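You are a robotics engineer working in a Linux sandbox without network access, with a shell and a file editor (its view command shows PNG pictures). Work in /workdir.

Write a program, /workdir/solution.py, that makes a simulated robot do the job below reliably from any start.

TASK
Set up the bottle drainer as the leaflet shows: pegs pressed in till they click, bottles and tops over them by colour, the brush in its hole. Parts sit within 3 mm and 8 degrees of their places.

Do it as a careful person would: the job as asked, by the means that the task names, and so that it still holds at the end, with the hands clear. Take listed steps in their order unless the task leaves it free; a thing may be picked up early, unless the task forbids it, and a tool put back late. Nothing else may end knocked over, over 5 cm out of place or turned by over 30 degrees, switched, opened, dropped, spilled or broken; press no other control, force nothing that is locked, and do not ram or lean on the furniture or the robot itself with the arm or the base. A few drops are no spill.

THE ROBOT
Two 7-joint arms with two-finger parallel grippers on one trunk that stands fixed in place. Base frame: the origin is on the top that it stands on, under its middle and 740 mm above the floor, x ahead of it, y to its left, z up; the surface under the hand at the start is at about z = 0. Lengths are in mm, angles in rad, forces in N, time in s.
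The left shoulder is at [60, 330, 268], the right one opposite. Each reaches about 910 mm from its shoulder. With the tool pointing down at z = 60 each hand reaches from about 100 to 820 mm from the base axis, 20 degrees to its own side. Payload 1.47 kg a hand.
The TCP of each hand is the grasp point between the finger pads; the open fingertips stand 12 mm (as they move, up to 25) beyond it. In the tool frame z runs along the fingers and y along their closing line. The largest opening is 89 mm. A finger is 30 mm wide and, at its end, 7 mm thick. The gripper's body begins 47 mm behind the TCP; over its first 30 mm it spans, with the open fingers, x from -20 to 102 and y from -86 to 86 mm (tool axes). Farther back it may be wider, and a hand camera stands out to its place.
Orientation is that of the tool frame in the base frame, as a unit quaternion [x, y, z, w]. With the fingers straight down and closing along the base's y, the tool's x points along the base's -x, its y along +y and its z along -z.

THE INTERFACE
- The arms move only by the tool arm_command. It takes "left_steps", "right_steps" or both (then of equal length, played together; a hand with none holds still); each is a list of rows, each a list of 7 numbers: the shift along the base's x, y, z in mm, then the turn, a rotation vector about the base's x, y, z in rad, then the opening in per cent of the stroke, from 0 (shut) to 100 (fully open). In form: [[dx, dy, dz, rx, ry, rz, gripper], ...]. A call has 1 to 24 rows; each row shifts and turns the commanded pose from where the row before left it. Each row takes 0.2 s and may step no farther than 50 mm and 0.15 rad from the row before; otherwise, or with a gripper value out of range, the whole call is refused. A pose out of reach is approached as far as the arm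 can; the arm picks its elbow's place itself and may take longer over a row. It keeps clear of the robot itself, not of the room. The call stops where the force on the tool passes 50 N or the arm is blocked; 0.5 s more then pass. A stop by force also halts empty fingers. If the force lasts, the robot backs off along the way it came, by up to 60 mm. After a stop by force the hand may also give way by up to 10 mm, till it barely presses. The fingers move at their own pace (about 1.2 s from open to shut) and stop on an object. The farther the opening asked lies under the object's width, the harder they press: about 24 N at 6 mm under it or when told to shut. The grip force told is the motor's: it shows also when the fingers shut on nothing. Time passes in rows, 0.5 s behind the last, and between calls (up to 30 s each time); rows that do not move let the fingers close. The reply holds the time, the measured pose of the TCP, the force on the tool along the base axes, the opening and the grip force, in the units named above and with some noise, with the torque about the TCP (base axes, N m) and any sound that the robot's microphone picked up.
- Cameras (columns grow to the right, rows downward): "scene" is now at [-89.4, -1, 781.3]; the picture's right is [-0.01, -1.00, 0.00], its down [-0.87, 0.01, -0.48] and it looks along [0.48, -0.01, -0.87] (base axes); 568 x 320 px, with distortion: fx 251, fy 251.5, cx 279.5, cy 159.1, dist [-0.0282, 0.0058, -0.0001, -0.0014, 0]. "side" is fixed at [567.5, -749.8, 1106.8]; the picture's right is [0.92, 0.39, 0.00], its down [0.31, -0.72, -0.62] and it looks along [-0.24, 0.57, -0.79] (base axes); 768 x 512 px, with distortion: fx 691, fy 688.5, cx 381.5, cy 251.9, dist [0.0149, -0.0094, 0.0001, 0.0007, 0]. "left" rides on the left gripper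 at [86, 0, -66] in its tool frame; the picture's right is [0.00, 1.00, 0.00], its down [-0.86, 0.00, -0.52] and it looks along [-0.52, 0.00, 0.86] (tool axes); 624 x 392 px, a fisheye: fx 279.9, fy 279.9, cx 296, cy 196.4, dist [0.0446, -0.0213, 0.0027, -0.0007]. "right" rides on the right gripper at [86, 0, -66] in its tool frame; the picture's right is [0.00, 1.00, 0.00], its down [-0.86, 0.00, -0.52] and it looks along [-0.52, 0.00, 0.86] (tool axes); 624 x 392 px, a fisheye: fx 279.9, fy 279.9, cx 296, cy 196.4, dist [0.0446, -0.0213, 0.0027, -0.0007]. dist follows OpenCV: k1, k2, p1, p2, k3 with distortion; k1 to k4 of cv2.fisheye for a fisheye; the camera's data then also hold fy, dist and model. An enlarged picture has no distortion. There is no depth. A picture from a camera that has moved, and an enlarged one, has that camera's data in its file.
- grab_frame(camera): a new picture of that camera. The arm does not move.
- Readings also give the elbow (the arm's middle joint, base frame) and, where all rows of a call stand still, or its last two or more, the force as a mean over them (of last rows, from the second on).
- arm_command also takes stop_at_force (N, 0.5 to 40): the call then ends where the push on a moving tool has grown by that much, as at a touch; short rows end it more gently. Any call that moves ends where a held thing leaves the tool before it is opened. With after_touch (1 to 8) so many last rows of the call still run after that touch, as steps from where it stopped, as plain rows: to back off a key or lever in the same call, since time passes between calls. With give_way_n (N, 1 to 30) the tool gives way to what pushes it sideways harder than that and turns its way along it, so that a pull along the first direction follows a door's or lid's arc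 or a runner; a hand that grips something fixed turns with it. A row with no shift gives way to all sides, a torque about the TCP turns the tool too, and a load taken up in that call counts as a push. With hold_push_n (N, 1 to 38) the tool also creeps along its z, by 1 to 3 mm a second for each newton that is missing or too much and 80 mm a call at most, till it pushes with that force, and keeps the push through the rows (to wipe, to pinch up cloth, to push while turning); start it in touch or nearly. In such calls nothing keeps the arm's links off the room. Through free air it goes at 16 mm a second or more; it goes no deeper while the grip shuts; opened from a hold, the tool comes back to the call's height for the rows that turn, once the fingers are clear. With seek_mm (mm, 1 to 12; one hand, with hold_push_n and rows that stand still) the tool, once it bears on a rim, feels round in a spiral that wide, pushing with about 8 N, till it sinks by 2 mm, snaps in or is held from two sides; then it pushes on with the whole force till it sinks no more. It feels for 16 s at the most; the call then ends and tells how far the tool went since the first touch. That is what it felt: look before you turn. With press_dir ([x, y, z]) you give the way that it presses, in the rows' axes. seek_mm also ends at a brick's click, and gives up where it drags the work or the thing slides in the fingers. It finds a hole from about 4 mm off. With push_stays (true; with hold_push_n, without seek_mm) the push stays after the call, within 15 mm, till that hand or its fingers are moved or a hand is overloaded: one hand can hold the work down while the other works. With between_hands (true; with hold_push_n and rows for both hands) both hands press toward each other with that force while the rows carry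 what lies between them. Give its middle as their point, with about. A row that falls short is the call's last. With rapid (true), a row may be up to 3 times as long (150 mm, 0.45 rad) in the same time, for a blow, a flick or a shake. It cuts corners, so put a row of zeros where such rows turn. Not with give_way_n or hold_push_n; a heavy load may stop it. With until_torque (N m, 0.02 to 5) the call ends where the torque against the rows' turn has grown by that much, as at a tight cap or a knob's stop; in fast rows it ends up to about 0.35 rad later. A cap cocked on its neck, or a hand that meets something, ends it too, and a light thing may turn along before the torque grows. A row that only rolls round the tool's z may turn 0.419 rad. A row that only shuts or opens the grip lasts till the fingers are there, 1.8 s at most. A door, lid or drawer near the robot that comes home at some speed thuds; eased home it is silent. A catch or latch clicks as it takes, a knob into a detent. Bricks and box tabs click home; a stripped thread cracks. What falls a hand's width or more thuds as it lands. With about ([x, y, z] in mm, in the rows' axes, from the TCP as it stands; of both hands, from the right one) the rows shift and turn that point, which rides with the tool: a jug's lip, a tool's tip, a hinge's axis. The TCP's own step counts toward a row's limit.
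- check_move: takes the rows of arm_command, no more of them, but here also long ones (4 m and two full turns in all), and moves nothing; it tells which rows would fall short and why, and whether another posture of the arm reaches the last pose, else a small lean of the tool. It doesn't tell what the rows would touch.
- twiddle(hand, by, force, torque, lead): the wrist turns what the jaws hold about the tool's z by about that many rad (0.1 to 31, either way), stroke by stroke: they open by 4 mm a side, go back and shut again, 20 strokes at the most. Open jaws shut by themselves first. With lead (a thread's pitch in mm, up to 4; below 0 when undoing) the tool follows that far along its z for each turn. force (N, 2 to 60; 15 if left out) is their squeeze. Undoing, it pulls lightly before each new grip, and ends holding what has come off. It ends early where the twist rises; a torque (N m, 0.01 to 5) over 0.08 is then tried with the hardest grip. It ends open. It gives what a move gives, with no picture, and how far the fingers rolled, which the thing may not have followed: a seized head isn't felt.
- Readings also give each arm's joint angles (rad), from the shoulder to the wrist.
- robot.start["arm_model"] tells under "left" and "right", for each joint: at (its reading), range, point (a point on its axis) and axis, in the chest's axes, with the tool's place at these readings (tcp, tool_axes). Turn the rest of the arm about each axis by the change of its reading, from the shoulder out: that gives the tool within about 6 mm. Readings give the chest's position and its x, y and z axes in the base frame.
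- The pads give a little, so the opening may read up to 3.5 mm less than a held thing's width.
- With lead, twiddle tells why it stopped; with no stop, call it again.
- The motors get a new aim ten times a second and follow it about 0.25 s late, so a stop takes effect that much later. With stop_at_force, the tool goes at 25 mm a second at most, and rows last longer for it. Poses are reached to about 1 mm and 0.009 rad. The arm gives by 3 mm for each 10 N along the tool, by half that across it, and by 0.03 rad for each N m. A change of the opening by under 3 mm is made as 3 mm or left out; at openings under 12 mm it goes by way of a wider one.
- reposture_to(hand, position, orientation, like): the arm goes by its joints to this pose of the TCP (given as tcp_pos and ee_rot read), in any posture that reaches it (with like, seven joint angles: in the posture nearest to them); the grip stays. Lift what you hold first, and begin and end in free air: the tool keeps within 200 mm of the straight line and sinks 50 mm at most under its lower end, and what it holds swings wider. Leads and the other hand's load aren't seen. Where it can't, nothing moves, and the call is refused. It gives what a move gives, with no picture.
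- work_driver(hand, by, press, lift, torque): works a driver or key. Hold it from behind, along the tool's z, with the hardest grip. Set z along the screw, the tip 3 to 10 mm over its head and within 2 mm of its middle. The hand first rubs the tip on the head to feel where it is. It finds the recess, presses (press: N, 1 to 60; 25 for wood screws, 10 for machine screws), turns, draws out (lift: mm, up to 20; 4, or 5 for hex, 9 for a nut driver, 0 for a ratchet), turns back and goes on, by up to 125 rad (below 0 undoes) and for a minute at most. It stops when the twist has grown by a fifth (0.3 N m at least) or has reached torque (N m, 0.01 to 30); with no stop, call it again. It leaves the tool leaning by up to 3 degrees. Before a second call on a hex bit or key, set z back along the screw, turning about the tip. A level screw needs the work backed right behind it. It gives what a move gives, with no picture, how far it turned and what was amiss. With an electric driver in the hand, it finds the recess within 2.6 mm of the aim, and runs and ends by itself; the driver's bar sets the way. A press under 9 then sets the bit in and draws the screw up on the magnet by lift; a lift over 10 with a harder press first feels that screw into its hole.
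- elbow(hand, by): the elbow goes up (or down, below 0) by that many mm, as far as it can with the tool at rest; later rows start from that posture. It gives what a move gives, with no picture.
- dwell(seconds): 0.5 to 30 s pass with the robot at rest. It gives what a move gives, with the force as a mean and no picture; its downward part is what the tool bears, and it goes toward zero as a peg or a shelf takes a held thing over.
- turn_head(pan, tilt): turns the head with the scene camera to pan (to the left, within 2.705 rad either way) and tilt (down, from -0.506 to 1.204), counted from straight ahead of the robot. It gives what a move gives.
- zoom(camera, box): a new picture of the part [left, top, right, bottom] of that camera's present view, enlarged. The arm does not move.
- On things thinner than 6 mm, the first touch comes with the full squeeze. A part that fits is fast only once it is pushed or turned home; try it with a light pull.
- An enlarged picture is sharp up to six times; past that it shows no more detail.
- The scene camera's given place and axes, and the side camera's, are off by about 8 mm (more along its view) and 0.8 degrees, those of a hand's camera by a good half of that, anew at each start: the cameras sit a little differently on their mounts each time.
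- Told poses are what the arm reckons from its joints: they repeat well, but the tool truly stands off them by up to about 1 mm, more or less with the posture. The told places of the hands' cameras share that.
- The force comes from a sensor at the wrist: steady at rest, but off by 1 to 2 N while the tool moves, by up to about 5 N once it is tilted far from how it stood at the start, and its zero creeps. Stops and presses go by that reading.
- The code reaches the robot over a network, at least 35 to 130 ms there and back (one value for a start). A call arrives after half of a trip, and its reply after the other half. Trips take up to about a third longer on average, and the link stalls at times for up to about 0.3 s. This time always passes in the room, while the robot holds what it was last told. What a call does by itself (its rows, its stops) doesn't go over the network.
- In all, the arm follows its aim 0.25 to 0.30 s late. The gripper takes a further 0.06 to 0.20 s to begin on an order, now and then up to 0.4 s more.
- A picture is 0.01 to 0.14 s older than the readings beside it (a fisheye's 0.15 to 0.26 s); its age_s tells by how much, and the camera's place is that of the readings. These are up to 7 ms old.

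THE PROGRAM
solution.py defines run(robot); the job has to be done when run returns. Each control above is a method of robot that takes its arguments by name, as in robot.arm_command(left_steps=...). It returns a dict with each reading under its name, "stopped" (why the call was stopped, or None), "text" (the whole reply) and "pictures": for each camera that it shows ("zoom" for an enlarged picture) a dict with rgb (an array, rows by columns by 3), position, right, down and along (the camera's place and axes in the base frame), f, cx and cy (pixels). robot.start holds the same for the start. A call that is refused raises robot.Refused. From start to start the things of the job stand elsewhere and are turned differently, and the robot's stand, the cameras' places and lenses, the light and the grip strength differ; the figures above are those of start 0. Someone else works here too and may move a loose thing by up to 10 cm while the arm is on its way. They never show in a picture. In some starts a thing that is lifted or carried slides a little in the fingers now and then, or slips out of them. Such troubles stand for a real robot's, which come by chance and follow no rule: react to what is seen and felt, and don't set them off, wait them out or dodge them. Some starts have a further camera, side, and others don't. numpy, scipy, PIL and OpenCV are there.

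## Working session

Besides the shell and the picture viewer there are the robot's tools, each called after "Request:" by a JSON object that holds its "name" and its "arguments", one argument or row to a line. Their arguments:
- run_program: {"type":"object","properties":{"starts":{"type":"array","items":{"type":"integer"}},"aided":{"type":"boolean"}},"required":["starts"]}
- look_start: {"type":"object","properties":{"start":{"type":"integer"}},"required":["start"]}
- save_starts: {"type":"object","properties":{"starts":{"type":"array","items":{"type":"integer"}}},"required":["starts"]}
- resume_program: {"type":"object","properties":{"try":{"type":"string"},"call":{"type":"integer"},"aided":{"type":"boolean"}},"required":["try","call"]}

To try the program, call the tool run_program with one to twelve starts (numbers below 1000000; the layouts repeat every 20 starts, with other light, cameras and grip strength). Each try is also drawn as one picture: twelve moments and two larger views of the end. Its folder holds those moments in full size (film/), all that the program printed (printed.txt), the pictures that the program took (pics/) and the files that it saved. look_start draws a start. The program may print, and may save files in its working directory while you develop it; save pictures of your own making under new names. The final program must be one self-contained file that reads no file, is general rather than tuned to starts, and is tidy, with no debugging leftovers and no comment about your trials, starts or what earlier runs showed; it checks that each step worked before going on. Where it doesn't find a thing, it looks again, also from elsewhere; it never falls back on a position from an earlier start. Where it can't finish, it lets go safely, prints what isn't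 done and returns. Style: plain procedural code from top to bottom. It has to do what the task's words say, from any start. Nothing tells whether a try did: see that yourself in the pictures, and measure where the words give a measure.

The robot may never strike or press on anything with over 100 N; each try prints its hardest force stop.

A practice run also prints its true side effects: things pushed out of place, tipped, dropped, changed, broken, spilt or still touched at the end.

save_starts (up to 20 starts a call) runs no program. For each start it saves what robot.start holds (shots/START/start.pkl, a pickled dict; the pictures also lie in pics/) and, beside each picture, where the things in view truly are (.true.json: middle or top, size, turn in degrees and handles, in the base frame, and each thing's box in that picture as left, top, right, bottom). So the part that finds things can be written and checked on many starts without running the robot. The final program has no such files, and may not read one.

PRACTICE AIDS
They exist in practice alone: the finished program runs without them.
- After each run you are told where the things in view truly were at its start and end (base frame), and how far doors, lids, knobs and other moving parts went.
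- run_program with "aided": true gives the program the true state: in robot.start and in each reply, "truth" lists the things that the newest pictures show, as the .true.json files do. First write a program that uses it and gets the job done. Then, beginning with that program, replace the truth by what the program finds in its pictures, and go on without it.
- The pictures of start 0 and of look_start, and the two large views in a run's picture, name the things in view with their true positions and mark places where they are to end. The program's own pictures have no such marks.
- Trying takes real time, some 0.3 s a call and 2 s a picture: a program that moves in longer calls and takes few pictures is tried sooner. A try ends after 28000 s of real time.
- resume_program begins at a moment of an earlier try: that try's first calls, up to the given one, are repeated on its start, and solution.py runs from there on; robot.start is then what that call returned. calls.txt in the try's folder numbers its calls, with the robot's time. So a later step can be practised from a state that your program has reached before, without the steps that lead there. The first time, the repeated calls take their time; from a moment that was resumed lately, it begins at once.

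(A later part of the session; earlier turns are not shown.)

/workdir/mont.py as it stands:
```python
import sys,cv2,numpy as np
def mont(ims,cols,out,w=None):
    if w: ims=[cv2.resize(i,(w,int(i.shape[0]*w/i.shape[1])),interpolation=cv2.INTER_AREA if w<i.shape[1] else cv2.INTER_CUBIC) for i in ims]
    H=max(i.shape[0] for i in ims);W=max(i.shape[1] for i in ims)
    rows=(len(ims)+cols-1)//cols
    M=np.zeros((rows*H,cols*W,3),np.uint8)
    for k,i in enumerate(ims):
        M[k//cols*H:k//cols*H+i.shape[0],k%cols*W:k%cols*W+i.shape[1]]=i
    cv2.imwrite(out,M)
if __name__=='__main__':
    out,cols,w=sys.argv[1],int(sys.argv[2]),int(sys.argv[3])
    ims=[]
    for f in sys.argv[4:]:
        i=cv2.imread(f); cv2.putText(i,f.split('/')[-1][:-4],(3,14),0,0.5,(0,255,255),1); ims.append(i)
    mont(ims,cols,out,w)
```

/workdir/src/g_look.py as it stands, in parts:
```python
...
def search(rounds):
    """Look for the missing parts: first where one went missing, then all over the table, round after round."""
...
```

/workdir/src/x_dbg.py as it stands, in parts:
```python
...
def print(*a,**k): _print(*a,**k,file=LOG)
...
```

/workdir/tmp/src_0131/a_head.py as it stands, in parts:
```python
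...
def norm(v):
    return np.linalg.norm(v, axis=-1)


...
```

Request:
{"name": "resume_program", "arguments": {
  "try": "027_start49",
  "call": 758,
  "aided": true
}}

```text
start 49: the program ran to its end; ended at 1150 s after 12 calls; force stops 2, the hardest at 50 N; side effects: none; picture: runs/028_start49/film.png
truly, at the start (base frame, mm): drainer base middle [262.0, 77.0, 14.0], turned 15.0 degrees; pink baby bottle middle [303.0, -286.0, 57.0], turned -87.0 degrees; pink bottle top middle [387.0, -195.0, 30.0], turned -87.0 degrees; green baby bottle middle [391.0, -283.0, 57.0], turned -87.0 degrees; green bottle top middle [116.0, -246.0, 26.0], turned 12.0 degrees; blue baby bottle middle [195.0, -315.0, 57.0], turned -111.0 degrees; blue bottle top middle [299.0, -199.0, 30.0], turned -87.0 degrees; teat brush middle [389.0, 352.0, 79.0], turned -82.0 degrees; long peg middle [297.0, 395.0, 54.0], turned -82.0 degrees; long peg middle [305.0, 340.0, 54.0], turned -82.0 degrees; long peg middle [312.0, 286.0, 54.0], turned -82.0 degrees; short peg middle [186.0, 412.0, 11.0], turned -171.0 degrees; short peg middle [238.0, 354.0, 11.0], turned -135.0 degrees; short peg middle [223.0, 274.0, 24.0], turned -82.0 degrees; drainer leaflet middle [560.0, 24.0, 133.0], turned -90.0 degrees; grey tray middle [295.0, 339.0, 13.0], turned -82.0 degrees
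truly, at the end (base frame, mm): drainer base middle [258.0, 82.0, 14.0], turned 13.0 degrees; pink baby bottle middle [142.0, 91.0, 80.0], turned -88.0 degrees; pink bottle top middle [159.0, 18.0, 53.0], turned 0.0 degrees; green baby bottle middle [221.0, 109.0, 80.0], turned -147.0 degrees; green bottle top middle [238.0, 35.0, 53.0], turned -97.0 degrees; blue baby bottle middle [299.0, 129.0, 80.0], turned -112.0 degrees; blue bottle top middle [317.0, 52.0, 53.0], turned -150.0 degrees; teat brush middle [389.0, 351.0, 79.0], turned -82.0 degrees; long peg middle [220.0, 110.0, 63.0], turned 174.0 degrees; long peg middle [298.0, 129.0, 63.0], turned -80.0 degrees; long peg middle [142.0, 92.0, 63.0], turned -85.0 degrees; short peg middle [316.0, 55.0, 33.0], turned -92.0 degrees; short peg middle [238.0, 36.0, 33.0], turned -1.0 degrees; short peg middle [160.0, 18.0, 34.0], turned -88.0 degrees; drainer leaflet middle [560.0, 24.0, 133.0], turned -90.0 degrees; grey tray middle [295.0, 339.0, 13.0], turned -82.0 degrees
```

```bash
cd /workdir && grep -E "^[a-e] " runs/028_start49/log.txt | cut -c1-220; ./py mont.py tmp/m.png 4 340 runs/028_start49/[abce].png
```

```text
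a tcp [312.6  55.5  55. ] w 42.2 [ 0.3 -0.8  0.5] bl top m[316.4  53.1  52.6] a[ -0.   0. 100.] s0.93 off [ 1.4 -1.3  0. ] [([317.0, 53.0, 53.0], 0)]
b tcp [312.5  54.9  54.5] w 54.1 [ 0.  -1.   0.7] bl top m[317.2  52.1  52.5] a[ -0.   0. 100.] s0.96 off [ 2.3 -2.3 -0.1] [([317.0, 52.0, 53.0], 0)]
c tcp [312.6  55.2  62.6] w 54.1 [ 0.1 -0.9  0.3] bl top m[317.   52.2  52.6] a[ -0.   0. 100.] s0.96 off [ 2.1 -2.1 -0. ] [([317.0, 52.0, 53.0], 0)]
d tcp [312.5  55.3  79.1] w 54.1 [ 0.3 -0.9  0.6] bl top m[317.2  52.2  52.6] a[ -0.   0. 100.] s0.91 off [ 2.3 -2.2 -0. ] [([317.0, 52.0, 53.0], 0)]
e tcp [312.9  55.2 138.4] w 54.1 [ 0.2 -0.9  0.3] bl top m[317.1  52.   52.6] a[ -0.  -0. 100.] s0.92 off [ 2.1 -2.3  0. ] [([317.0, 52.0, 53.0], 0)]
```

View /workdir/tmp/m.png

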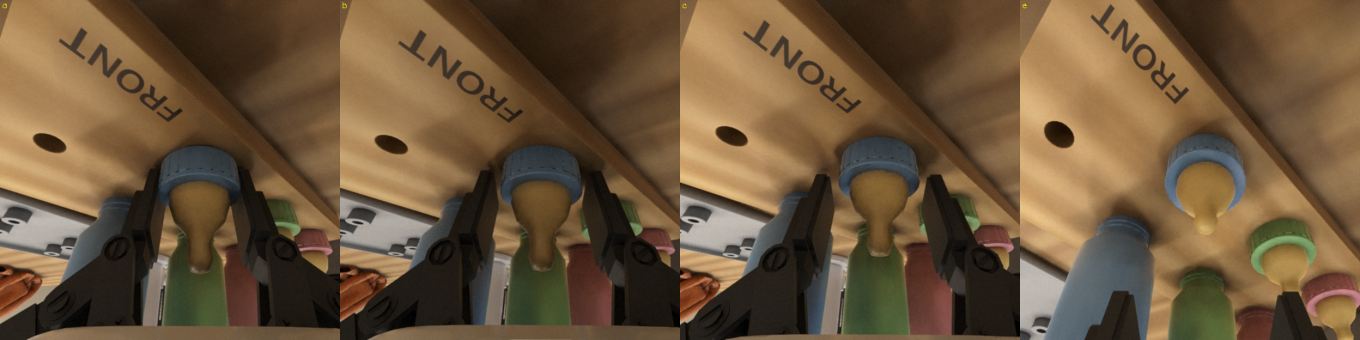

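```bash
cd /workdir && cat > sl.py <<'E'
import sys,re,glob,numpy as np
for f in sorted(glob.glob('/workdir/runs/%s*/log.txt'%sys.argv[1])):
    o=[]
    for l in open(f):
        m=re.search(r'held (.*) foot \[(.*?)\] -> \[(.*?)\] dax \[(.*?)\] s(\S+)',l)
        if m:
            a,b,d=(np.array(m.group(i).split(),float) for i in(2,3,4));k=m.group(1)[:2];cur='%s(%.0f,%.0f|%.0f)'%(k,*(b-a)[[0,2]],np.linalg.norm(d))+('?' if 'same' in l else '');big=np.linalg.norm(b-a)>2.6 or 'same' in l
        m=re.search(r'lower .*-> (\S+)',l)
        if m and (big or abs(float(m.group(1)))>(8.5 if k=='sh' else 2.6)):o.append(cur+m.group(1))
    print(f.split('/')[-2][4:],*o)
E
./py sl.py 027; ./py sl.py 023; ./py sl.py 020
```

```text
start40
start41 bo(1,-4|1)-0.6
start42 lo(0,-0|0)-4.7
start46 lo(0,-1|0)-2.9
start49 to(2,-2|1)-1.6
start50
start53 to(0,0|1)19.0 to(0,0|0)20.5 to(0,0|0)15.4
start59
start20
start21 bo(-2,4|2)-4.4
start25 lo(-1,1|1)13.2 lo(-0,0|1)12.8 lo(0,-0|0)12.8 bo(-6,0|6)-1.9
start33
start0
start1
start3
start5
```

```bash
cd /workdir && ls && wc -l src/*.py && cat build.sh && cat src/a_head.py src/b_camera.py src/c_motion.py
```

```text
__pycache__
ba.py
build.sh
dev.py
e1.py
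e2.py
e3.py
e4.py
ed.py
lg.sh
lib0.py
mont.py
pics
py
runs
shots
show.py
sl.py
solution.py
src
start0
t1.py
t10.py
t11.py
t12.py
t13.py
t2.py
t3.py
t4.py
t5.py
t6.py
t7.py
t8.py
t9.py
tmp
  218 src/a_head.py
   76 src/b_camera.py
  171 src/c_motion.py
  141 src/d_fit.py
  171 src/e_find.py
  396 src/f_plan.py
  155 src/g_look.py
  203 src/h_hands.py
  207 src/i_job.py
    8 src/x1.py
    3 src/x2.py
   30 src/x5.py
    9 src/x6.py
   38 src/x7.py
   27 src/x8.py
    8 src/x9.py
   81 src/x_dbg.py
   32 src/x_exp.py
   14 src/x_res.py
 1988 total
#!/bin/bash
cd /workdir; cat src/[a-w]_*.py "$@" > solution.py; python3 -m py_compile solution.py
"""Set up the bottle drainer: long pegs, short pegs, bottles, tops and the brush, in that order.

Lengths are in mm, angles in rad, forces in N.  Every thing is a dict with its kind, foot and axis.
A part is a solid of revolution: its foot is the middle of the end that belongs downward and its axis
runs from there to the other end.  A plate (base, tray, leaflet) has a level axis, its own x.
"""
import functools
import itertools

import cv2
import numpy as np
from scipy.optimize import least_squares
from scipy.spatial.transform import Rotation

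UP = np.array([0.0, 0.0, 1.0])
HANDS = ("left", "right")
SIDE = {"left": 1, "right": -1}
STROKE = 89.0

# Plates in their own axes: the corners of the upper face, and holes as (x, y, z, radius).
# The base's x runs to the brush's end and its y from the FRONT row to the back row.
BASE_TOP, TRAY_FLOOR = 27.0, 4.0
CORNERS = {"base": [(-150, -75, 27), (150, -75, 27), (150, 75, 27), (-150, 75, 27)],
           "tray": [(-100, -140, 12), (100, -140, 12), (100, 140, 12), (-100, 140, 12)],
           "leaflet": [(-210, 0, 0), (210, 0, 0), (210, 137, 270), (-210, 137, 270)]}
HOLES = {"base": [(x, y, 27, 5.2) for y in (36, -40) for x in (-110, -30, 50)] + [(120, 0, 27, 7.4)],
         "tray": [(x, y, 17, 5.5) for y in (10, -80) for x in (-55, 0, 55)] + [(0, 95, 26, 7.4)],
         "leaflet": []}
CORNERS = {kind: np.array(corners, float) for kind, corners in CORNERS.items()}
HOLES = {kind: np.array(holes, float).reshape(-1, 4) for kind, holes in HOLES.items()}

# The parts' profiles as (height over the foot, radius).
TENON = [(0, 0), (0, 3.8), (1.3, 5), (13.7, 5), (13.7, 6.9)]
PROFILES = {
    "long peg": TENON + [(92, 6.9), (94.7, 6.6), (97, 5), (98.5, 2.7), (99, 0)],
    "short peg": TENON + [(33, 6.9), (35.7, 6.6), (38, 5), (39.5, 2.7), (40, 0)],
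    "bottle": [(0, 0), (0, 17.7), (13.6, 17.5), (26.4, 25.4), (100.7, 25.2), (104.4, 24), (106, 20.7), (106, 0)],
    "top": [(0, 0), (0, 21.7), (17, 21.9), (17, 15.5), (21, 15.8), (25, 15), (30.4, 12.5), (34.2, 8.1), (38, 5.7),
            (42, 5.2), (46.3, 5.7), (50, 4.2), (51.2, 0)],
    "brush": [(0, 0), (0, 6.8), (83, 6.8), (96, 4), (97, 15), (150, 15), (150, 0)]}
PROFILES = {kind: np.array(profile, float) for kind, profile in PROFILES.items()}
RING, BRISTLES = 17.5, 95.0                                 # where a top's ring ends and the brush's head begins
SUNK = {"long peg": 14, "short peg": 14, "brush": 21}       # how much of a standing part its hole hides

# Colours as the logarithms of red over green and green over blue, counted from those of the base's wood.
HUES = [("green", -0.42, 0.0), ("green", -0.26, -0.03), ("pink", 0.12, -0.3), ("pink", 0.0, -0.36),
        ("pink", 0.05, -0.22), ("blue", -0.3, -0.46), ("blue", -0.45, -0.6), ("yellow", 0.05, 0.58),
        ("peg", 0.06, 0.08), ("peg", 0.12, 0.18), ("teat", -0.02, 0.18), ("", -0.21, -0.38), ("", -0.14, -0.24),
        ("", -0.07, -0.13), ("", 0.0, -0.02), ("", -0.85, -0.35), ("", 0.42, 0.2)]

# The leaflet's steps as (kind, colour, hole of the base, height of the part's foot over the table).
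ROW_COLOURS = ("pink", "green", "blue")
SLOTS = ([("long peg", "peg", hole, 13.0) for hole in range(3)]
         + [("short peg", "peg", hole, 13.0) for hole in range(3, 6)]
         + [("bottle", colour, hole, BASE_TOP) for hole, colour in enumerate(ROW_COLOURS)]
         + [("top", colour, hole, BASE_TOP) for hole, colour in enumerate(ROW_COLOURS, 3)]
         + [("brush", "yellow", 6, 7.0)])

# A hand camera's place and its right, down and along axes (columns), in the tool's frame.
MOUNT_PLACE = np.array([86.4, 0.0, -66.2])
MOUNT_AXES = np.array([[0, -0.856, -0.517], [1, 0, 0], [0, -0.517, 0.856]])

JOB = {}    # the robot, its newest readings and what has been found out about the scene
ARMS = {hand: {} for hand in HANDS}


class Trouble(Exception):
    """A step did not go as planned."""


# ---------------------------------------------------------------- geometry

def norm(v):
    return np.linalg.norm(v, axis=-1)


def unit(v):
    return v / np.maximum(norm(v), 1e-9)[..., None]


def turn(vector):
    return cv2.Rodrigues(np.asarray(vector, float))[0]


def turn_between(start, end):
    return Rotation.from_matrix(end @ start.T).as_rotvec()


def turn_onto(start, end):
    """The smallest turn that brings one unit vector onto another."""
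    normal = np.cross(start, end)
    return turn(unit(normal) * np.arctan2(norm(normal), start @ end))


def heading(angle):
    return np.array([np.cos(angle), np.sin(angle), 0.0])


def azimuth(vector):
    return np.arctan2(vector[1], vector[0])


def tool_axes(yaw, tilt=0.0):
    """The tool pointing down with its camera on the side of yaw, and the fingers tipped that way by tilt."""
    return turn([0, 0, yaw]) @ turn([0, -tilt, 0]) @ np.diag([1.0, -1.0, -1.0])


def box_corners(middle, half):
    return np.asarray(middle, float) + np.array(list(itertools.product((-1, 1), repeat=3))) * half


def level_grid(middle, half, step, z):
    offsets = np.arange(-half, half + step / 2, step)
    x, y = np.meshgrid(middle[0] + offsets, middle[1] + offsets)
    return np.stack([x, y, np.full_like(x, z)], -1)


# ---------------------------------------------------------------- shapes

def plate_axes(plate):
    return np.column_stack([plate["axis"], np.cross(UP, plate["axis"]), UP])


def on_plate(plate, local):
    return plate["foot"] + np.asarray(local, float)[..., :3] @ plate_axes(plate).T


def over_plate(plate, points):
    local = (points - plate["foot"]) @ plate_axes(plate)
    return np.all(abs(local[..., :2]) < CORNERS[plate["kind"]][2, :2], axis=-1)


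def floor_height(points):
    """The height of what a thing at these places rests on."""
    height = np.zeros(np.shape(points)[:-1])
    for kind, level in (("tray", TRAY_FLOOR), ("base", BASE_TOP)):
        if kind in JOB:
            height = np.where(over_plate(JOB[kind], points), level, height)
    return height


def length(kind):
    return PROFILES[kind][-1, 0] if kind in PROFILES else 0.0


def radius_at(kind, height):
    return np.interp(height, *PROFILES[kind].T, left=-1, right=-1)


def middle_of(thing):
    return thing["foot"] + thing["axis"] * length(thing["kind"]) / 2


def stands(part):
    return part["axis"][2] > 0.8


def beads(part, step=6.0):
    """Points along a part's axis, and its radius at each."""
    heights = np.linspace(1.5, length(part["kind"]) - 1.5, int(length(part["kind"]) / step) + 2)
    return part["foot"] + heights[:, None] * part["axis"], radius_at(part["kind"], heights)


def lowest(part):
    centres, radii = beads(part, 2)
    return min(centres[:, 2] - radii * norm(part["axis"][:2])) - 1.5 * abs(part["axis"][2])


def bounds(part, margin):
    """Corners of boxes that hold a part."""
    centres, radii = beads(part, 30)
    return np.vstack([box_corners(centre, radius + margin) for centre, radius in zip(centres, radii)])


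def carried(thing, shift, axes):
    """A thing that is given in a frame, told in the axes in which that frame is given."""
    return dict(thing, foot=shift + axes @ thing["foot"], axis=axes @ thing["axis"])


def seen_from(thing, shift, axes):
    return carried(thing, -axes.T @ shift, axes.T)


def seated(slot):
    """The part of a slot as it is to sit on the base."""
    kind, colour, hole, level = SLOTS[slot]
    return dict(kind=kind, colour=colour, foot=on_plate(JOB["base"], [*HOLES["base"][hole, :2], level]), axis=UP)


def parts_about():
    """All parts that are known to be on the table, a tray or the base."""
    return JOB["loose"] + [seated(slot) for slot in JOB["filled"]]


def fingertip(width):
    """How far the fingertips stand beyond the TCP."""
    return 25.2 - 13 * ((width - 18) / 71) ** 2


def gripper_boxes(width):
    """Boxes (low and high corner, in the tool's frame): six for the fingers, then the rest of the hand."""
    tip, inner = fingertip(width), width / 2
    half = np.array([[(-15, inner, tip - 15), (15, inner + 7, tip)],
                     [(-9, inner + 7, tip - 15), (9, inner + 13, tip - 9)],
                     [(-15, inner, tip - 40), (15, inner + 13, tip - 15)],
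                     [(-12, inner, -47), (12, inner + 30, tip - 36)],
                     [(-12, inner, -85), (12, 56 + 0.38 * width, tip - 55)]])
    body = [[(-24, -52, -80), (24, 52, -47)], [(-39, -52, -160), (39, 52, -80)], [(-59, -17, -125), (-33, 17, -78)],
            [(73, -17, -102), (112, 17, -61)], [(37, -17, -132), (92, 17, -85)], [(-44, -44, -330), (44, 44, -160)]]
    return np.concatenate([np.sort(np.stack([half, half * [1, -1, 1]], 1).reshape(-1, 2, 3), axis=1), body])


def gripper_gap(points, width):
    """How far points, given in the tool's frame, lie from the gripper."""
    low, high = gripper_boxes(width).transpose(1, 0, 2)
    return norm(np.maximum(np.maximum(low - points[..., None, :], points[..., None, :] - high), 0)).min(-1)


# ---------------------------------------------------------------- pictures

def project(pic, points):
    local = (np.asarray(points, float) - pic["position"]) @ pic["axes"]
    x, y, z = local[..., 0], local[..., 1], local[..., 2]
    k = pic.get("dist")
    if pic.get("model") == "fisheye":
        radius = np.hypot(x, y) + 1e-9
        t = np.arctan2(radius, z)
        scale = t * (1 + k[0] * t ** 2 + k[1] * t ** 4 + k[2] * t ** 6 + k[3] * t ** 8) / radius
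    else:
        scale = 1 / np.maximum(z, 1.0)
        if k is not None:
            r2 = np.minimum((x * x + y * y) * scale ** 2, 4.0)
            scale = scale * (1 + k[0] * r2 + k[1] * r2 ** 2)
    return np.stack([pic["f"] * x * scale + pic["cx"], pic.get("fy", pic["f"]) * y * scale + pic["cy"]], -1)


def rays(pic, pixels):
    """The lines of sight of an enlarged picture's pixels."""
    flat = (np.asarray(pixels, float) - [pic["cx"], pic["cy"]]) / pic["f"]
    return np.concatenate([flat, np.ones_like(flat[..., :1])], -1) @ pic["axes"].T


def at_height(pic, pixels, z):
    sight = rays(pic, pixels)
    return pic["position"] + sight * ((z - pic["position"][2]) / np.minimum(sight[..., 2:], -1e-3))


def in_view(pic, points, margin=2):
    pixels = project(pic, points)
    size = np.array(pic["rgb"].shape[1::-1])
    return np.all((pixels >= margin) & (pixels < size - 1 - margin), axis=-1)


def sample(pic, image, points):
    """What an image that belongs to a picture shows at a two-dimensional array of places."""
    pixels = project(pic, points).astype(np.float32)
    return cv2.remap(image, pixels[..., 0], pixels[..., 1], cv2.INTER_LINEAR, borderMode=cv2.BORDER_REPLICATE)


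def mounted(pic, fix):
    """The picture with its hand camera's place corrected by a shift and a small turn on the mount."""
    tcp, axes = pic["tool"]
    return dict(pic, position=tcp + axes @ (MOUNT_PLACE + fix[:3]), axes=axes @ turn(fix[3:6]) @ MOUNT_AXES)


def prepared(camera, raw):
    pic = dict(raw, camera=camera, position=np.array(raw["position"], float),
               axes=np.column_stack([raw["right"], raw["down"], raw["along"]]))
    if camera in HANDS:
        pic["tool"] = tool_pose(camera)[0], Rotation.from_matrix(pic["axes"] @ MOUNT_AXES.T).as_matrix()
        pic = mounted(dict(pic, width=opening(camera), held=ARMS[camera]["held"]), ARMS[camera]["fix"])
    return pic


def whole_view(camera):
    """A camera's present geometry; a hand camera's follows from the pose of its tool."""
    if camera in HANDS:
        return mounted(dict(JOB["lenses"][camera], tool=tool_pose(camera)), ARMS[camera]["fix"])
    return JOB["lenses"][camera]


def photo(camera, points, pad=4):
    """An enlarged picture that holds the given points as far as the camera sees them."""
    if camera in HANDS:
        come_to_rest(camera)
    view = whole_view(camera)
    size = np.array(view["rgb"].shape[1::-1])
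    pixels = project(view, np.reshape(points, (-1, 3)))
    low = np.clip(pixels.min(0) - pad, 0, size - 50)
    high = np.clip(pixels.max(0) + pad, low + 40, size)
    reply = order("zoom", camera=camera, box=[int(v) for v in (*low, *high)])
    return prepared(camera, reply["pictures"]["zoom"])


# ---------------------------------------------------------------- the arms

def other(hand):
    return HANDS[hand == "left"]


def tool_pose(hand):
    reading = JOB["reading"]
    return np.array(reading[hand + "_tcp_pos"], float), Rotation.from_quat(reading[hand + "_ee_rot"]).as_matrix()


def joints(hand):
    return np.array(JOB["reading"][hand + "_joint angles"], float)


def opening(hand):
    return float(JOB["reading"][hand + "_width"])


def force(hand):
    return np.array(JOB["reading"][hand + "_force"], float)


def load(hand):
    """The force on a tool beyond what it bore in free air."""
    return force(hand) - ARMS[hand]["zero"]


def forward(hand, q):
    """The tool's pose and each joint's place and axis at the joint angles q."""
    model = ARMS[hand]["model"]
    spin, shift = np.eye(3), JOB["chest"]
    places, axes = [], []
    for point, axis, angle in zip(model["point"], unit(model["axis"]), q - model["at"]):
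        places.append(spin @ point + shift)
        axes.append(spin @ axis)
        step = turn(axis * angle)
        shift = shift + spin @ (point - step @ point)
        spin = spin @ step
    return spin @ model["tcp"] + shift, spin @ model["tool_axes"].T, np.array(places), np.array(axes)


def inverse(hand, tcp, axes, q):
    """Joint angles near q that put the tool at a pose, or None."""
    low, high = ARMS[hand]["model"]["range"].T
    for _ in range(40):
        at, now, places, hinges = forward(hand, q)
        error = np.r_[tcp - at, 200 * turn_between(now, axes)]
        if norm(error) < 0.5:
            return q
        jacobian = np.c_[np.cross(hinges, at - places), 200 * hinges].T
        for _ in range(2):
            step = jacobian.T @ np.linalg.solve(jacobian @ jacobian.T + 50 * np.eye(6), error)
            jacobian = jacobian * ((q + step > low + 0.1) & (q + step < high - 0.1) | (abs(step) > 0.5))
        q = np.clip(q + step * min(1, 0.4 / (abs(step).max() + 1e-9)), low + 0.1, high - 0.1)
    return None


def shoulder(hand):
    return ARMS[hand]["model"]["point"][0] + JOB["chest"]


def bearing(hand, point):
    """The direction in which a point lies from an arm's shoulder."""
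    return azimuth(point - shoulder(hand))


def posture(hand, tcp, axes, swing=0.0):
    """Joint angles for a pose with the elbow up, and swung out of the arm's plane by about swing."""
    q = np.array([-SIDE[hand] * bearing(hand, tcp - 200 * axes[:, 2]) - swing, -0.3, swing, 2.2, 0, 1.2, 0])
    _, now, _, hinges = forward(hand, q)
    q[6] = np.arctan2(np.cross(now[:, 0], axes[:, 0]) @ hinges[6], now[:, 0] @ axes[:, 0])
    return inverse(hand, tcp, axes, q)


def order(tool, **arguments):
    """Use one of the robot's controls."""
    try:
        return getattr(JOB["robot"], tool)(**arguments)
    except JOB["robot"].Refused as refusal:
        raise Trouble(f"{tool} was refused: {refusal}") from None


def take_reply(hand, reply):
    """Keep a reply's readings and sounds, and notice when a held part has left the fingers."""
    JOB["reading"], held = reply, ARMS[hand]["held"]
    JOB["clicked"] |= "snap" in str(reply.get("heard"))
    if held and opening(hand) < held["width"] - 5:
        ARMS[hand]["held"] = None
        JOB["hints"].insert(0, tool_pose(hand)[0])
        raise Trouble(f"the {held['kind']} slipped out of the fingers")


def command(hand, rows, **options):
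    """Play rows on one arm; tell whether all were played."""
    for first in range(0, len(rows), 24):
        chunk = np.array(rows[first:first + 24], float)
        reply = order("arm_command", **{hand + "_steps": chunk.tolist()}, **options)
        ARMS[hand].update(grip=chunk[-1, 6], still=not (chunk[-2:, :6].any() or reply["stopped"]))
        take_reply(hand, reply)
        if reply["stopped"]:
            take_reply(hand, order("dwell", seconds=0.5))
            return False
    return True


def step_by(hand, shift, twist=np.zeros(3)):
    return command(hand, [[*shift, *twist, ARMS[hand]["grip"]]])


def rest_rows(hand, count):
    return [[0] * 6 + [ARMS[hand]["grip"]]] * count


def come_to_rest(hand):
    if not ARMS[hand]["still"]:
        command(hand, rest_rows(hand, 2))


def rows_through(hand, poses, step, spin=0.14):
    """Rows from where the tool is through a list of poses; a pose that is repeated makes a pause."""
    tcp, axes = tool_pose(hand)
    rows = []
    for goal, goal_axes in poses:
        shift, twist = goal - tcp, turn_between(axes, goal_axes)
        count = int(np.ceil(max(norm(shift) / step, norm(twist) / spin, 1e-6)))
        rows += [[*(shift / count), *(twist / count), ARMS[hand]["grip"]]] * count
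        tcp, axes = goal, goal_axes
    return rows


def move(hand, tcp, axes=None, step=25.0, **options):
    """Go straight to a pose; tell whether the tool got near it unhindered."""
    axes = tool_pose(hand)[1] if axes is None else axes
    return command(hand, rows_through(hand, [(tcp, axes)], step), **options) and norm(tool_pose(hand)[0] - tcp) < 15


def set_opening(hand, width):
    grip = float(np.clip(100 * width / STROKE, 0, 100))
    if grip != ARMS[hand]["grip"]:
        command(hand, [[0] * 6 + [grip]])


def verdict(hand, poses):
    """What the robot says about reaching these poses one after the other."""
    rows = np.array(rows_through(hand, poses, np.inf, np.inf), float).tolist()
    return order("check_move", **{hand + "_steps": rows})["text"]


def in_reach(hand, poses):
    return "would fall short" not in verdict(hand, poses)


def reposture(hand, tcp, axes, q):
    ARMS[hand]["still"] = False
    take_reply(hand, order("reposture_to", hand=hand, position=tcp.tolist(), like=q.tolist(),
                           orientation=Rotation.from_matrix(axes).as_quat().tolist()))


def wake(robot):
    start = robot.start
    JOB.clear()
    JOB.update(robot=robot, reading=start, chest=np.array(start["chest position"], float), loose=[], filled=[],
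               hints=[], barred=[], wood={}, clicked=False)
    for hand, arm in ARMS.items():
        arm.clear()
        arm.update(model={key: np.array(value, float) for key, value in start["arm_model"][hand].items()},
                   grip=100.0, still=True, zero=force(hand), fix=np.zeros(6), held=None, parked=False)
    JOB["lenses"] = {camera: prepared(camera, start["pictures"][camera]) for camera in HANDS + ("scene",)}
```

```bash
cd /workdir && cat src/d_fit.py src/e_find.py
```

```text
# ---------------------------------------------------------------- fitting outlines to edges

def tones(pic):
    """Brightness, red over green and green over blue, all as logarithms."""
    if "tones" not in pic:
        smooth = cv2.GaussianBlur(pic["rgb"].astype(np.float32), (0, 0), 1.0)
        pic["tones"] = np.log(smooth + 8) @ np.array([[0.3, 1, 0], [0.5, -1, 1], [0.2, 0, -1]], np.float32)
    return pic["tones"]


def edge_map(pic, blur=0):
    """Edges as vectors at twice the angle of their normal; a clear edge has a length of about one."""
    if ("edges", blur) not in pic:
        image = tones(pic) * np.array([1, 3, 2], np.float32)
        image[..., 1:] = cv2.GaussianBlur(image[..., 1:], (0, 0), 0.8)
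        gx, gy = cv2.Scharr(image, -1, 1, 0) / 32, cv2.Scharr(image, -1, 0, 1) / 32
        field = np.dstack([(gx * gx - gy * gy).sum(2), 2 * (gx * gy).sum(2)])
        field = cv2.GaussianBlur(field, (0, 0), 0.6)
        strength = norm(field)
        floor = 4 * np.median(strength) + 5e-5
        field /= (cv2.dilate(strength, np.ones((7, 7), np.uint8)) + floor)[..., None]
        if blur:
            field = cv2.GaussianBlur(field, (0, 0), blur) * np.hypot(1, blur / 1.2)
        pic["edges", blur] = field.astype(np.float32)
    return pic["edges", blur]


def edge_response(pic, points, across, places, blur=0):
    """How well edges that face along `across` at points are met at each point's row of places."""
    normal = unit(project(pic, points + across) - project(pic, points))
    doubled = np.c_[normal[:, 0] ** 2 - normal[:, 1] ** 2, 2 * normal[:, 0] * normal[:, 1]]
    return np.einsum("ijk,ik->ij", sample(pic, edge_map(pic, blur), places), doubled)


def part_outline(part, eye):
    """Points of a part's silhouette as seen from eye, and the silhouette's direction at each."""
    kind, foot, axis = part["kind"], part["foot"], part["axis"]
    profile = PROFILES[kind]
    rise = (eye - foot) @ axis
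    front = unit(eye - foot - rise * axis + 1e-6)
    side, distance = np.cross(axis, front), (eye - foot) @ front
    run = np.diff(profile, axis=0)
    limits = (run[:, 0] * profile[1:, 1] - run[:, 1] * (profile[1:, 0] - rise)) / (run[:, 0] * distance + 1e-6)
    rows = []
    for start, step, limit, onward in zip(profile, run, limits, [*limits[1:], limits[-1]]):
        count = round(np.hypot(*step) / 2.5)
        if abs(limit) < 1:
            rows += [(*(start + step * (i + 0.5) / count), way * np.arccos(limit), *step, 0)
                     for i in range(count) for way in (-1, 1)]
        low, high = np.sort(np.arccos(np.clip([limit, onward], -1, 1)))
        count = round((high - low) * (start + step)[1] / 2)
        rows += [(*(start + step), way * (low + (high - low) * (i + 0.5) / count), 0, 0, 1)
                 for i in range(count) for way in (-1, 1)]
    height, radius, angle, climb, widen, circle = np.array(rows).T[..., None]
    outward = np.cos(angle) * front + np.sin(angle) * side
    points = foot + height * axis + radius * outward
    ahead = points[:, None] + unit(eye - points)[:, None] * np.geomspace(1.5, 60, 14)[:, None] - foot
    level = ahead @ axis
    keep = np.all(norm(ahead - level[..., None] * axis) > radius_at(kind, level) - 0.4, axis=1)
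    if stands(part) and not part.get("lifted"):
        keep &= height[:, 0] > SUNK.get(kind, -1)
    if kind == "brush":
        keep &= height[:, 0] < BRISTLES
    return points[keep], (climb * axis + widen * outward + circle * np.cross(axis, outward))[keep]


def plate_outline(plate):
    """Points of a plate's edges and holes, and the outline's direction at each."""
    corners, points, directions = CORNERS[plate["kind"]], [], []
    for start, end in zip(corners, np.roll(corners, -1, 0)):
        shares = np.linspace(0.08, 0.92, int(norm(end - start) / 8))
        points += [start + share * (end - start) for share in shares]
        directions += [unit(end - start)] * len(shares)
    for hole, angle in itertools.product(HOLES[plate["kind"]], np.arange(16) * np.pi / 8):
        points.append(hole[:3] + hole[3] * heading(angle))
        directions.append(heading(angle + np.pi / 2))
    return on_plate(plate, points), np.array(directions) @ plate_axes(plate).T


def unhidden(pic, points, thing):
    """Which points of a thing a picture shows past the fingers and the other parts."""
    keep, sight = in_view(pic, points), unit(pic["position"] - points)
    others = parts_about()
    if "tool" in pic:
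        tcp, axes = pic["tool"]
        local, back = (points - tcp) @ axes, sight @ axes
        travel = np.maximum((np.array([-13, 0, 13]) - local[:, :1]) / np.maximum(back[:, :1], 0.01), 0)
        keep &= gripper_gap(local[:, None] + travel[..., None] * back[:, None], pic["width"]).min(1) > 1
        if pic["held"] and not thing.get("lifted"):
            others = others + [carried(pic["held"], tcp, axes)]
    for part in others:
        if part["kind"] == thing["kind"] and norm(middle_of(part) - middle_of(thing)) < 12:
            continue
        centres, radii = beads(part)
        offsets = centres - points[:, None]
        along = np.einsum("ijk,ik->ij", offsets, sight)
        keep &= np.all((along < 0) | (norm(offsets) ** 2 - along ** 2 > (radii + 1) ** 2), axis=1)
    return keep


def visible_outline(pic, thing):
    """The points of an outline that a picture shows, with the unit vectors across the outline."""
    points, directions = part_outline(thing, pic["position"]) if thing["kind"] in PROFILES else plate_outline(thing)
    keep = unhidden(pic, points, thing)
    return points[keep], unit(np.cross(points - pic["position"], directions))[keep]


def moved(thing, twist, pivot):
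    spin = turn(twist[3:])
    return dict(thing, foot=pivot + spin @ (thing["foot"] - pivot) + twist[:3], axis=spin @ thing["axis"])


def settle(pics, thing, freedom, reach=6.0):
    """Fit a thing's outline to the edges in pictures.

    The rows of freedom are the twists that it may make, each as large as is plausible.
    The result's score is the share of its outline that lies on edges, in the worst picture.
    """
    pivot, amounts, fitted = middle_of(thing), np.zeros(len(freedom)), thing
    for spread in np.r_[np.geomspace(reach / 2, 0.4, 7), 0.4, 0.4]:
        matrix, pull, scores = np.eye(len(freedom)), -amounts, []
        for pic in pics:
            points, across = visible_outline(pic, fitted)
            if len(points) < 8:
                scores.append(0.0)
                continue
            pixel = norm(points - pic["position"]).mean() / pic["f"]
            width = max(spread, 0.9 * pixel)
            offsets = np.linspace(-2.5, 2.5, 21 + 2 * int(width / pixel)) * width
            found = edge_response(pic, points, across, points[:, None] + offsets[:, None] * across[:, None])
            weights = np.maximum(found, 0) ** 3 * np.exp(-0.5 * (offsets / width) ** 2)
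            gap = weights @ offsets / (weights.sum(1) + 1e-9)
            trust = weights.max(1) / (weights.max(1) + 0.05) / (4 * width ** 2)
            slope = np.c_[across, np.cross(points - pivot - (amounts @ freedom)[:3], across)] @ freedom.T
            matrix, pull = matrix + slope.T @ (slope * trust[:, None]), pull + slope.T @ (trust * gap) * 1.3
            scores.append(np.clip(found[:, abs(offsets) < 1.6 * width].max(1), 0, 0.7).mean() / 0.7)
        amounts = amounts + np.linalg.solve(matrix, pull)
        fitted = moved(thing, amounts @ freedom, pivot)
    return dict(fitted, score=min(scores))


# ---------------------------------------------------------------- finding things in pictures

PLATE_FREEDOM = np.diag([8, 8, 0, 0, 0, 0.05])


def note_wood(pic, base):
    """Take the base's colour in a picture as that camera's reference."""
    local = level_grid([0, 0], 55, 5, BASE_TOP) * [2.4, 1, 1]
    shown = in_view(pic, on_plate(base, local))
    JOB["wood"][pic["camera"]] = np.median(sample(pic, tones(pic), on_plate(base, local))[shown], axis=0)[1:]


def hue_mask(pic, *names):
    if "hues" not in pic:
        chroma = cv2.GaussianBlur(tones(pic)[..., 1:], (0, 0), 1.0) - JOB["wood"][pic["camera"]]
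        pic["hues"] = np.argmin([cv2.magnitude(chroma[..., 0] - a, chroma[..., 1] - b) for _, a, b in HUES], axis=0)
    return np.array([hue[0] in names for hue in HUES], np.float32)[pic["hues"]]


def colour_share(pic, part):
    """How much of the inside of a part's outline has the part's colours."""
    points, across = visible_outline(pic, part)
    if len(points) < 8:
        return 0.0
    heights = (points - part["foot"]) @ part["axis"]
    core = part["foot"] + np.clip(heights, 3, length(part["kind"]) - 3)[:, None] * part["axis"]
    inward = 4.5 * across * np.sign(((core - points) * across).sum(1, keepdims=True))
    names = ("peg", "teat") if part["colour"] == "peg" else (part["colour"],)
    inside, outside = sample(pic, hue_mask(pic, *names), np.stack([points + inward, points - inward]))
    if part["kind"] != "top":
        return np.mean(inside - 0.6 * outside)
    teat = sample(pic, hue_mask(pic, "teat", "peg"), core[None])[0]
    return min(shares.mean() for shares in (inside[heights < RING], teat[heights > RING]) if len(shares))


def freedom_of(part, height):
    """The ways in which a part that is at rest may be off; height is the doubt about its level."""
    if stands(part):
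        return np.diag([6, 6, height, 0.004, 0.004, 0])
    pitch = 0.15 if part["kind"] in ("top", "brush") else 0.02
    return np.vstack([np.diag([6, 6, height, 0, 0, 0.3]), np.r_[0, 0, 0, pitch * np.cross(UP, part["axis"])]])


def fit_part(pics, part, doubt):
    """A resting part's pose refined in pictures; its score is zero where its colours or its level are wrong.

    A part that was seen before and whose outline is still there needn't show its colours.
    """
    before, part = part, settle(pics, part, freedom_of(part, doubt))
    same = "score" in before and part["score"] > 0.75 and norm(middle_of(part) - middle_of(before)) < 6
    if part["score"] < 0.45 or not same and np.mean([colour_share(pic, part) for pic in pics]) < 0.35:
        return dict(part, score=0.0)
    floor = floor_height(middle_of(part))
    drop = min((lowest(part) - level for level in (floor, max(floor, TRAY_FLOOR))), key=abs)
    if abs(drop) > 6:
        return dict(part, score=0.0)
    sight = unit(middle_of(part) - pics[0]["position"])
    ways = [dict(part, foot=part["foot"] - drop * sight / sight[2])]
    if not stands(part) and part["kind"] not in ("top", "brush"):
        ways.append(dict(part, foot=2 * middle_of(ways[0]) - ways[0]["foot"], axis=-part["axis"]))
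    return max((settle(pics, way, freedom_of(way, 0.2), 4) for way in ways), key=lambda way: way["score"])


def scan(pic, thing, shifts, blur):
    """How well a thing's outline lies on edges when it is shifted by each of the shifts."""
    points, directions = part_outline(thing, pic["position"]) if thing["kind"] in PROFILES else plate_outline(thing)
    if len(points) < 8:
        return np.zeros(len(shifts))
    some = np.linspace(0, len(points) - 1, min(len(points), 48)).astype(int)
    points, across = points[some], unit(np.cross(points - pic["position"], directions))[some]
    return edge_response(pic, points, across, points[:, None] + shifts, blur).mean(0)


def resting_poses(kind, lying):
    """How a part may rest: its axis, the height of its coloured spot over the floor and over its foot."""
    spot = {"top": 12, "brush": 45}.get(kind, 0.6 * length(kind))
    if not lying:
        return [(UP, spot, spot)]
    pitch, level = {"top": (-0.15, 21), "brush": (0.085, 10.6)}.get(kind, (0, PROFILES[kind][:, 1].max()))
    angles = np.linspace(0, 2 * np.pi, int(0.6 * length(kind)), endpoint=False)
    return [(unit(heading(angle) + pitch * UP), level, spot) for angle in angles]


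def guesses(pic, kind, colour, middle, half, lying):
    """The likeliest poses of a part around a place."""
    poses, step, tile = resting_poses(kind, lying), 3 if kind in ("bottle", "top") else 2, 100 if lying else 36
    grid = level_grid(middle, half, step, poses[0][1] + 2)
    grid[..., 2] += floor_height(grid)
    mask = sample(pic, hue_mask(pic, colour), grid) * in_view(pic, grid)
    size, least = {"bottle": (11, 0.55), "top": (15, 0.25)}.get(kind, (4, 0.5))
    places = grid[cv2.blur(mask, (size, size)) > least]
    blur = round(0.6 * step * pic["f"] / norm(pic["position"] - middle), 1)
    tiles, found = np.unique(places[:, :2] // tile, axis=0, return_inverse=True)[1].ravel(), []
    for index in np.unique(tiles):
        group = places[tiles == index]
        for axis, _, spot in poses:
            part = dict(kind=kind, colour=colour, foot=group.mean(0) - spot * axis, axis=axis)
            scores = scan(pic, part, group - group.mean(0), blur)
            found += [(scores[i], dict(part, foot=group[i] - spot * axis)) for i in np.argsort(-scores)[:12]]
    best = []
    for score, part in sorted(found, key=lambda pair: -pair[0])[:400]:
        if score > 0.2 and len(best) < 8 and all(
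                norm(part["foot"] - seen["foot"]) + norm(middle_of(part) - middle_of(seen)) > 20 for seen in best):
            best.append(part)
    return best


def overlap(part, other):
    """Whether two parts would take up the same room; bottles and tops are hollow and go over pegs."""
    if part["kind"] in ("bottle", "top") and other["colour"] == "peg" and "score" not in other:
        return False
    (centres, radii), (other_centres, other_radii) = beads(part), beads(other)
    return np.any(norm(centres[:, None] - other_centres) < 0.6 * (radii[:, None] + other_radii))


def missing_sorts():
    """The (kind, colour) of each part that has not been found, the tall ones first."""
    sorts = [slot[:2] for slot in SLOTS]
    for part in parts_about() + [arm["held"] for arm in ARMS.values() if arm["held"]]:
        sorts.remove((part["kind"], part["colour"]))
    return sorted(sorts, key=lambda sort: -length(sort[0]))


def find_parts(pics, middle, half):
    """Add to the loose parts those missing ones that two pictures agree on."""
    for kind, colour in dict.fromkeys(missing_sorts()):
        found = [fit_part(pics, guess, 3) for pic, lying in itertools.product(pics, (False, True))
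                 for guess in guesses(pic, kind, colour, middle, half, lying)]
        for part in sorted(found, key=lambda part: -part["score"]):
            shown = [unhidden(pic, beads(part)[0], part).mean() for pic in pics]
            if (part["score"] > 0.6 and (kind, colour) in missing_sorts() and min(shown) > 0.3
                    and not any(overlap(part, known) for known in parts_about())):
                JOB["loose"].append(part)


def find_plate(pic, kind, middle, half):
    """The best match for the base or the peg tray around a place, by its edges and its open holes."""
    yaws = azimuth(JOB[kind]["axis"]) + np.radians(range(-60, 61, 2)) if kind in JOB else np.radians(range(0, 360, 2))
    step, holes = 2.0, HOLES[kind]
    grid = level_grid(middle, half + 180, step, holes[0, 2])
    shown = cv2.erode(in_view(pic, grid).astype(np.float32), np.ones((9, 9), np.uint8))
    flat = {"rgb": cv2.resize(sample(pic, pic["rgb"], level_grid(middle, half + 180, step / 2, holes[0, 2])),
                              grid.shape[:2], interpolation=cv2.INTER_AREA)}
    dark = np.clip(4 * (cv2.GaussianBlur(tones(flat)[..., 0], (0, 0), 3) - tones(flat)[..., 0]), -1, 1)
    field = np.dstack([edge_map(flat, 0.8), dark]) * shown[..., None]
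    found = []
    for yaw in yaws:
        plate = dict(kind=kind, foot=np.zeros(3), axis=heading(yaw))
        points, directions = (values[:-16 * len(holes)] for values in plate_outline(plate))
        pattern = np.zeros((181, 181, 3), np.float32)
        x, y = np.round(points[:, :2].T / step + 90).astype(int)
        pattern[y, x, :2] = -np.c_[directions[:, 0] ** 2 - directions[:, 1] ** 2, 2 * directions[:, :2].prod(1)]
        x, y = np.round(on_plate(plate, holes)[:, :2].T / step + 90).astype(int)
        pattern[y, x, 2] = 14
        _, score, _, (x, y) = cv2.minMaxLoc(cv2.matchTemplate(field, pattern, cv2.TM_CCORR))
        found.append((score, dict(plate, foot=grid[y + 90, x + 90] * [1, 1, 0])))
    best = [plate for _, plate in sorted(found, key=lambda pair: -pair[0])[:6]]
    return max((settle([pic], plate, PLATE_FREEDOM) for plate in best), key=lambda plate: plate["score"])


def find_leaflet(pic):
    """The leaflet, which stands ahead of the robot and faces it."""
    shifts = level_grid([0, 0], 420, 4, 0)[:, 55:-55].reshape(-1, 3)
    found = []
    for yaw in np.radians(np.arange(-105, -74, 3)):
        leaflet = dict(kind="leaflet", foot=np.array([520.0, 0, 0]), axis=heading(yaw))
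        scores = scan(pic, leaflet, shifts, 1.0)
        found.append(settle([pic], dict(leaflet, foot=leaflet["foot"] + shifts[scores.argmax()]), PLATE_FREEDOM, 10))
    return max(found, key=lambda leaflet: leaflet["score"])
```

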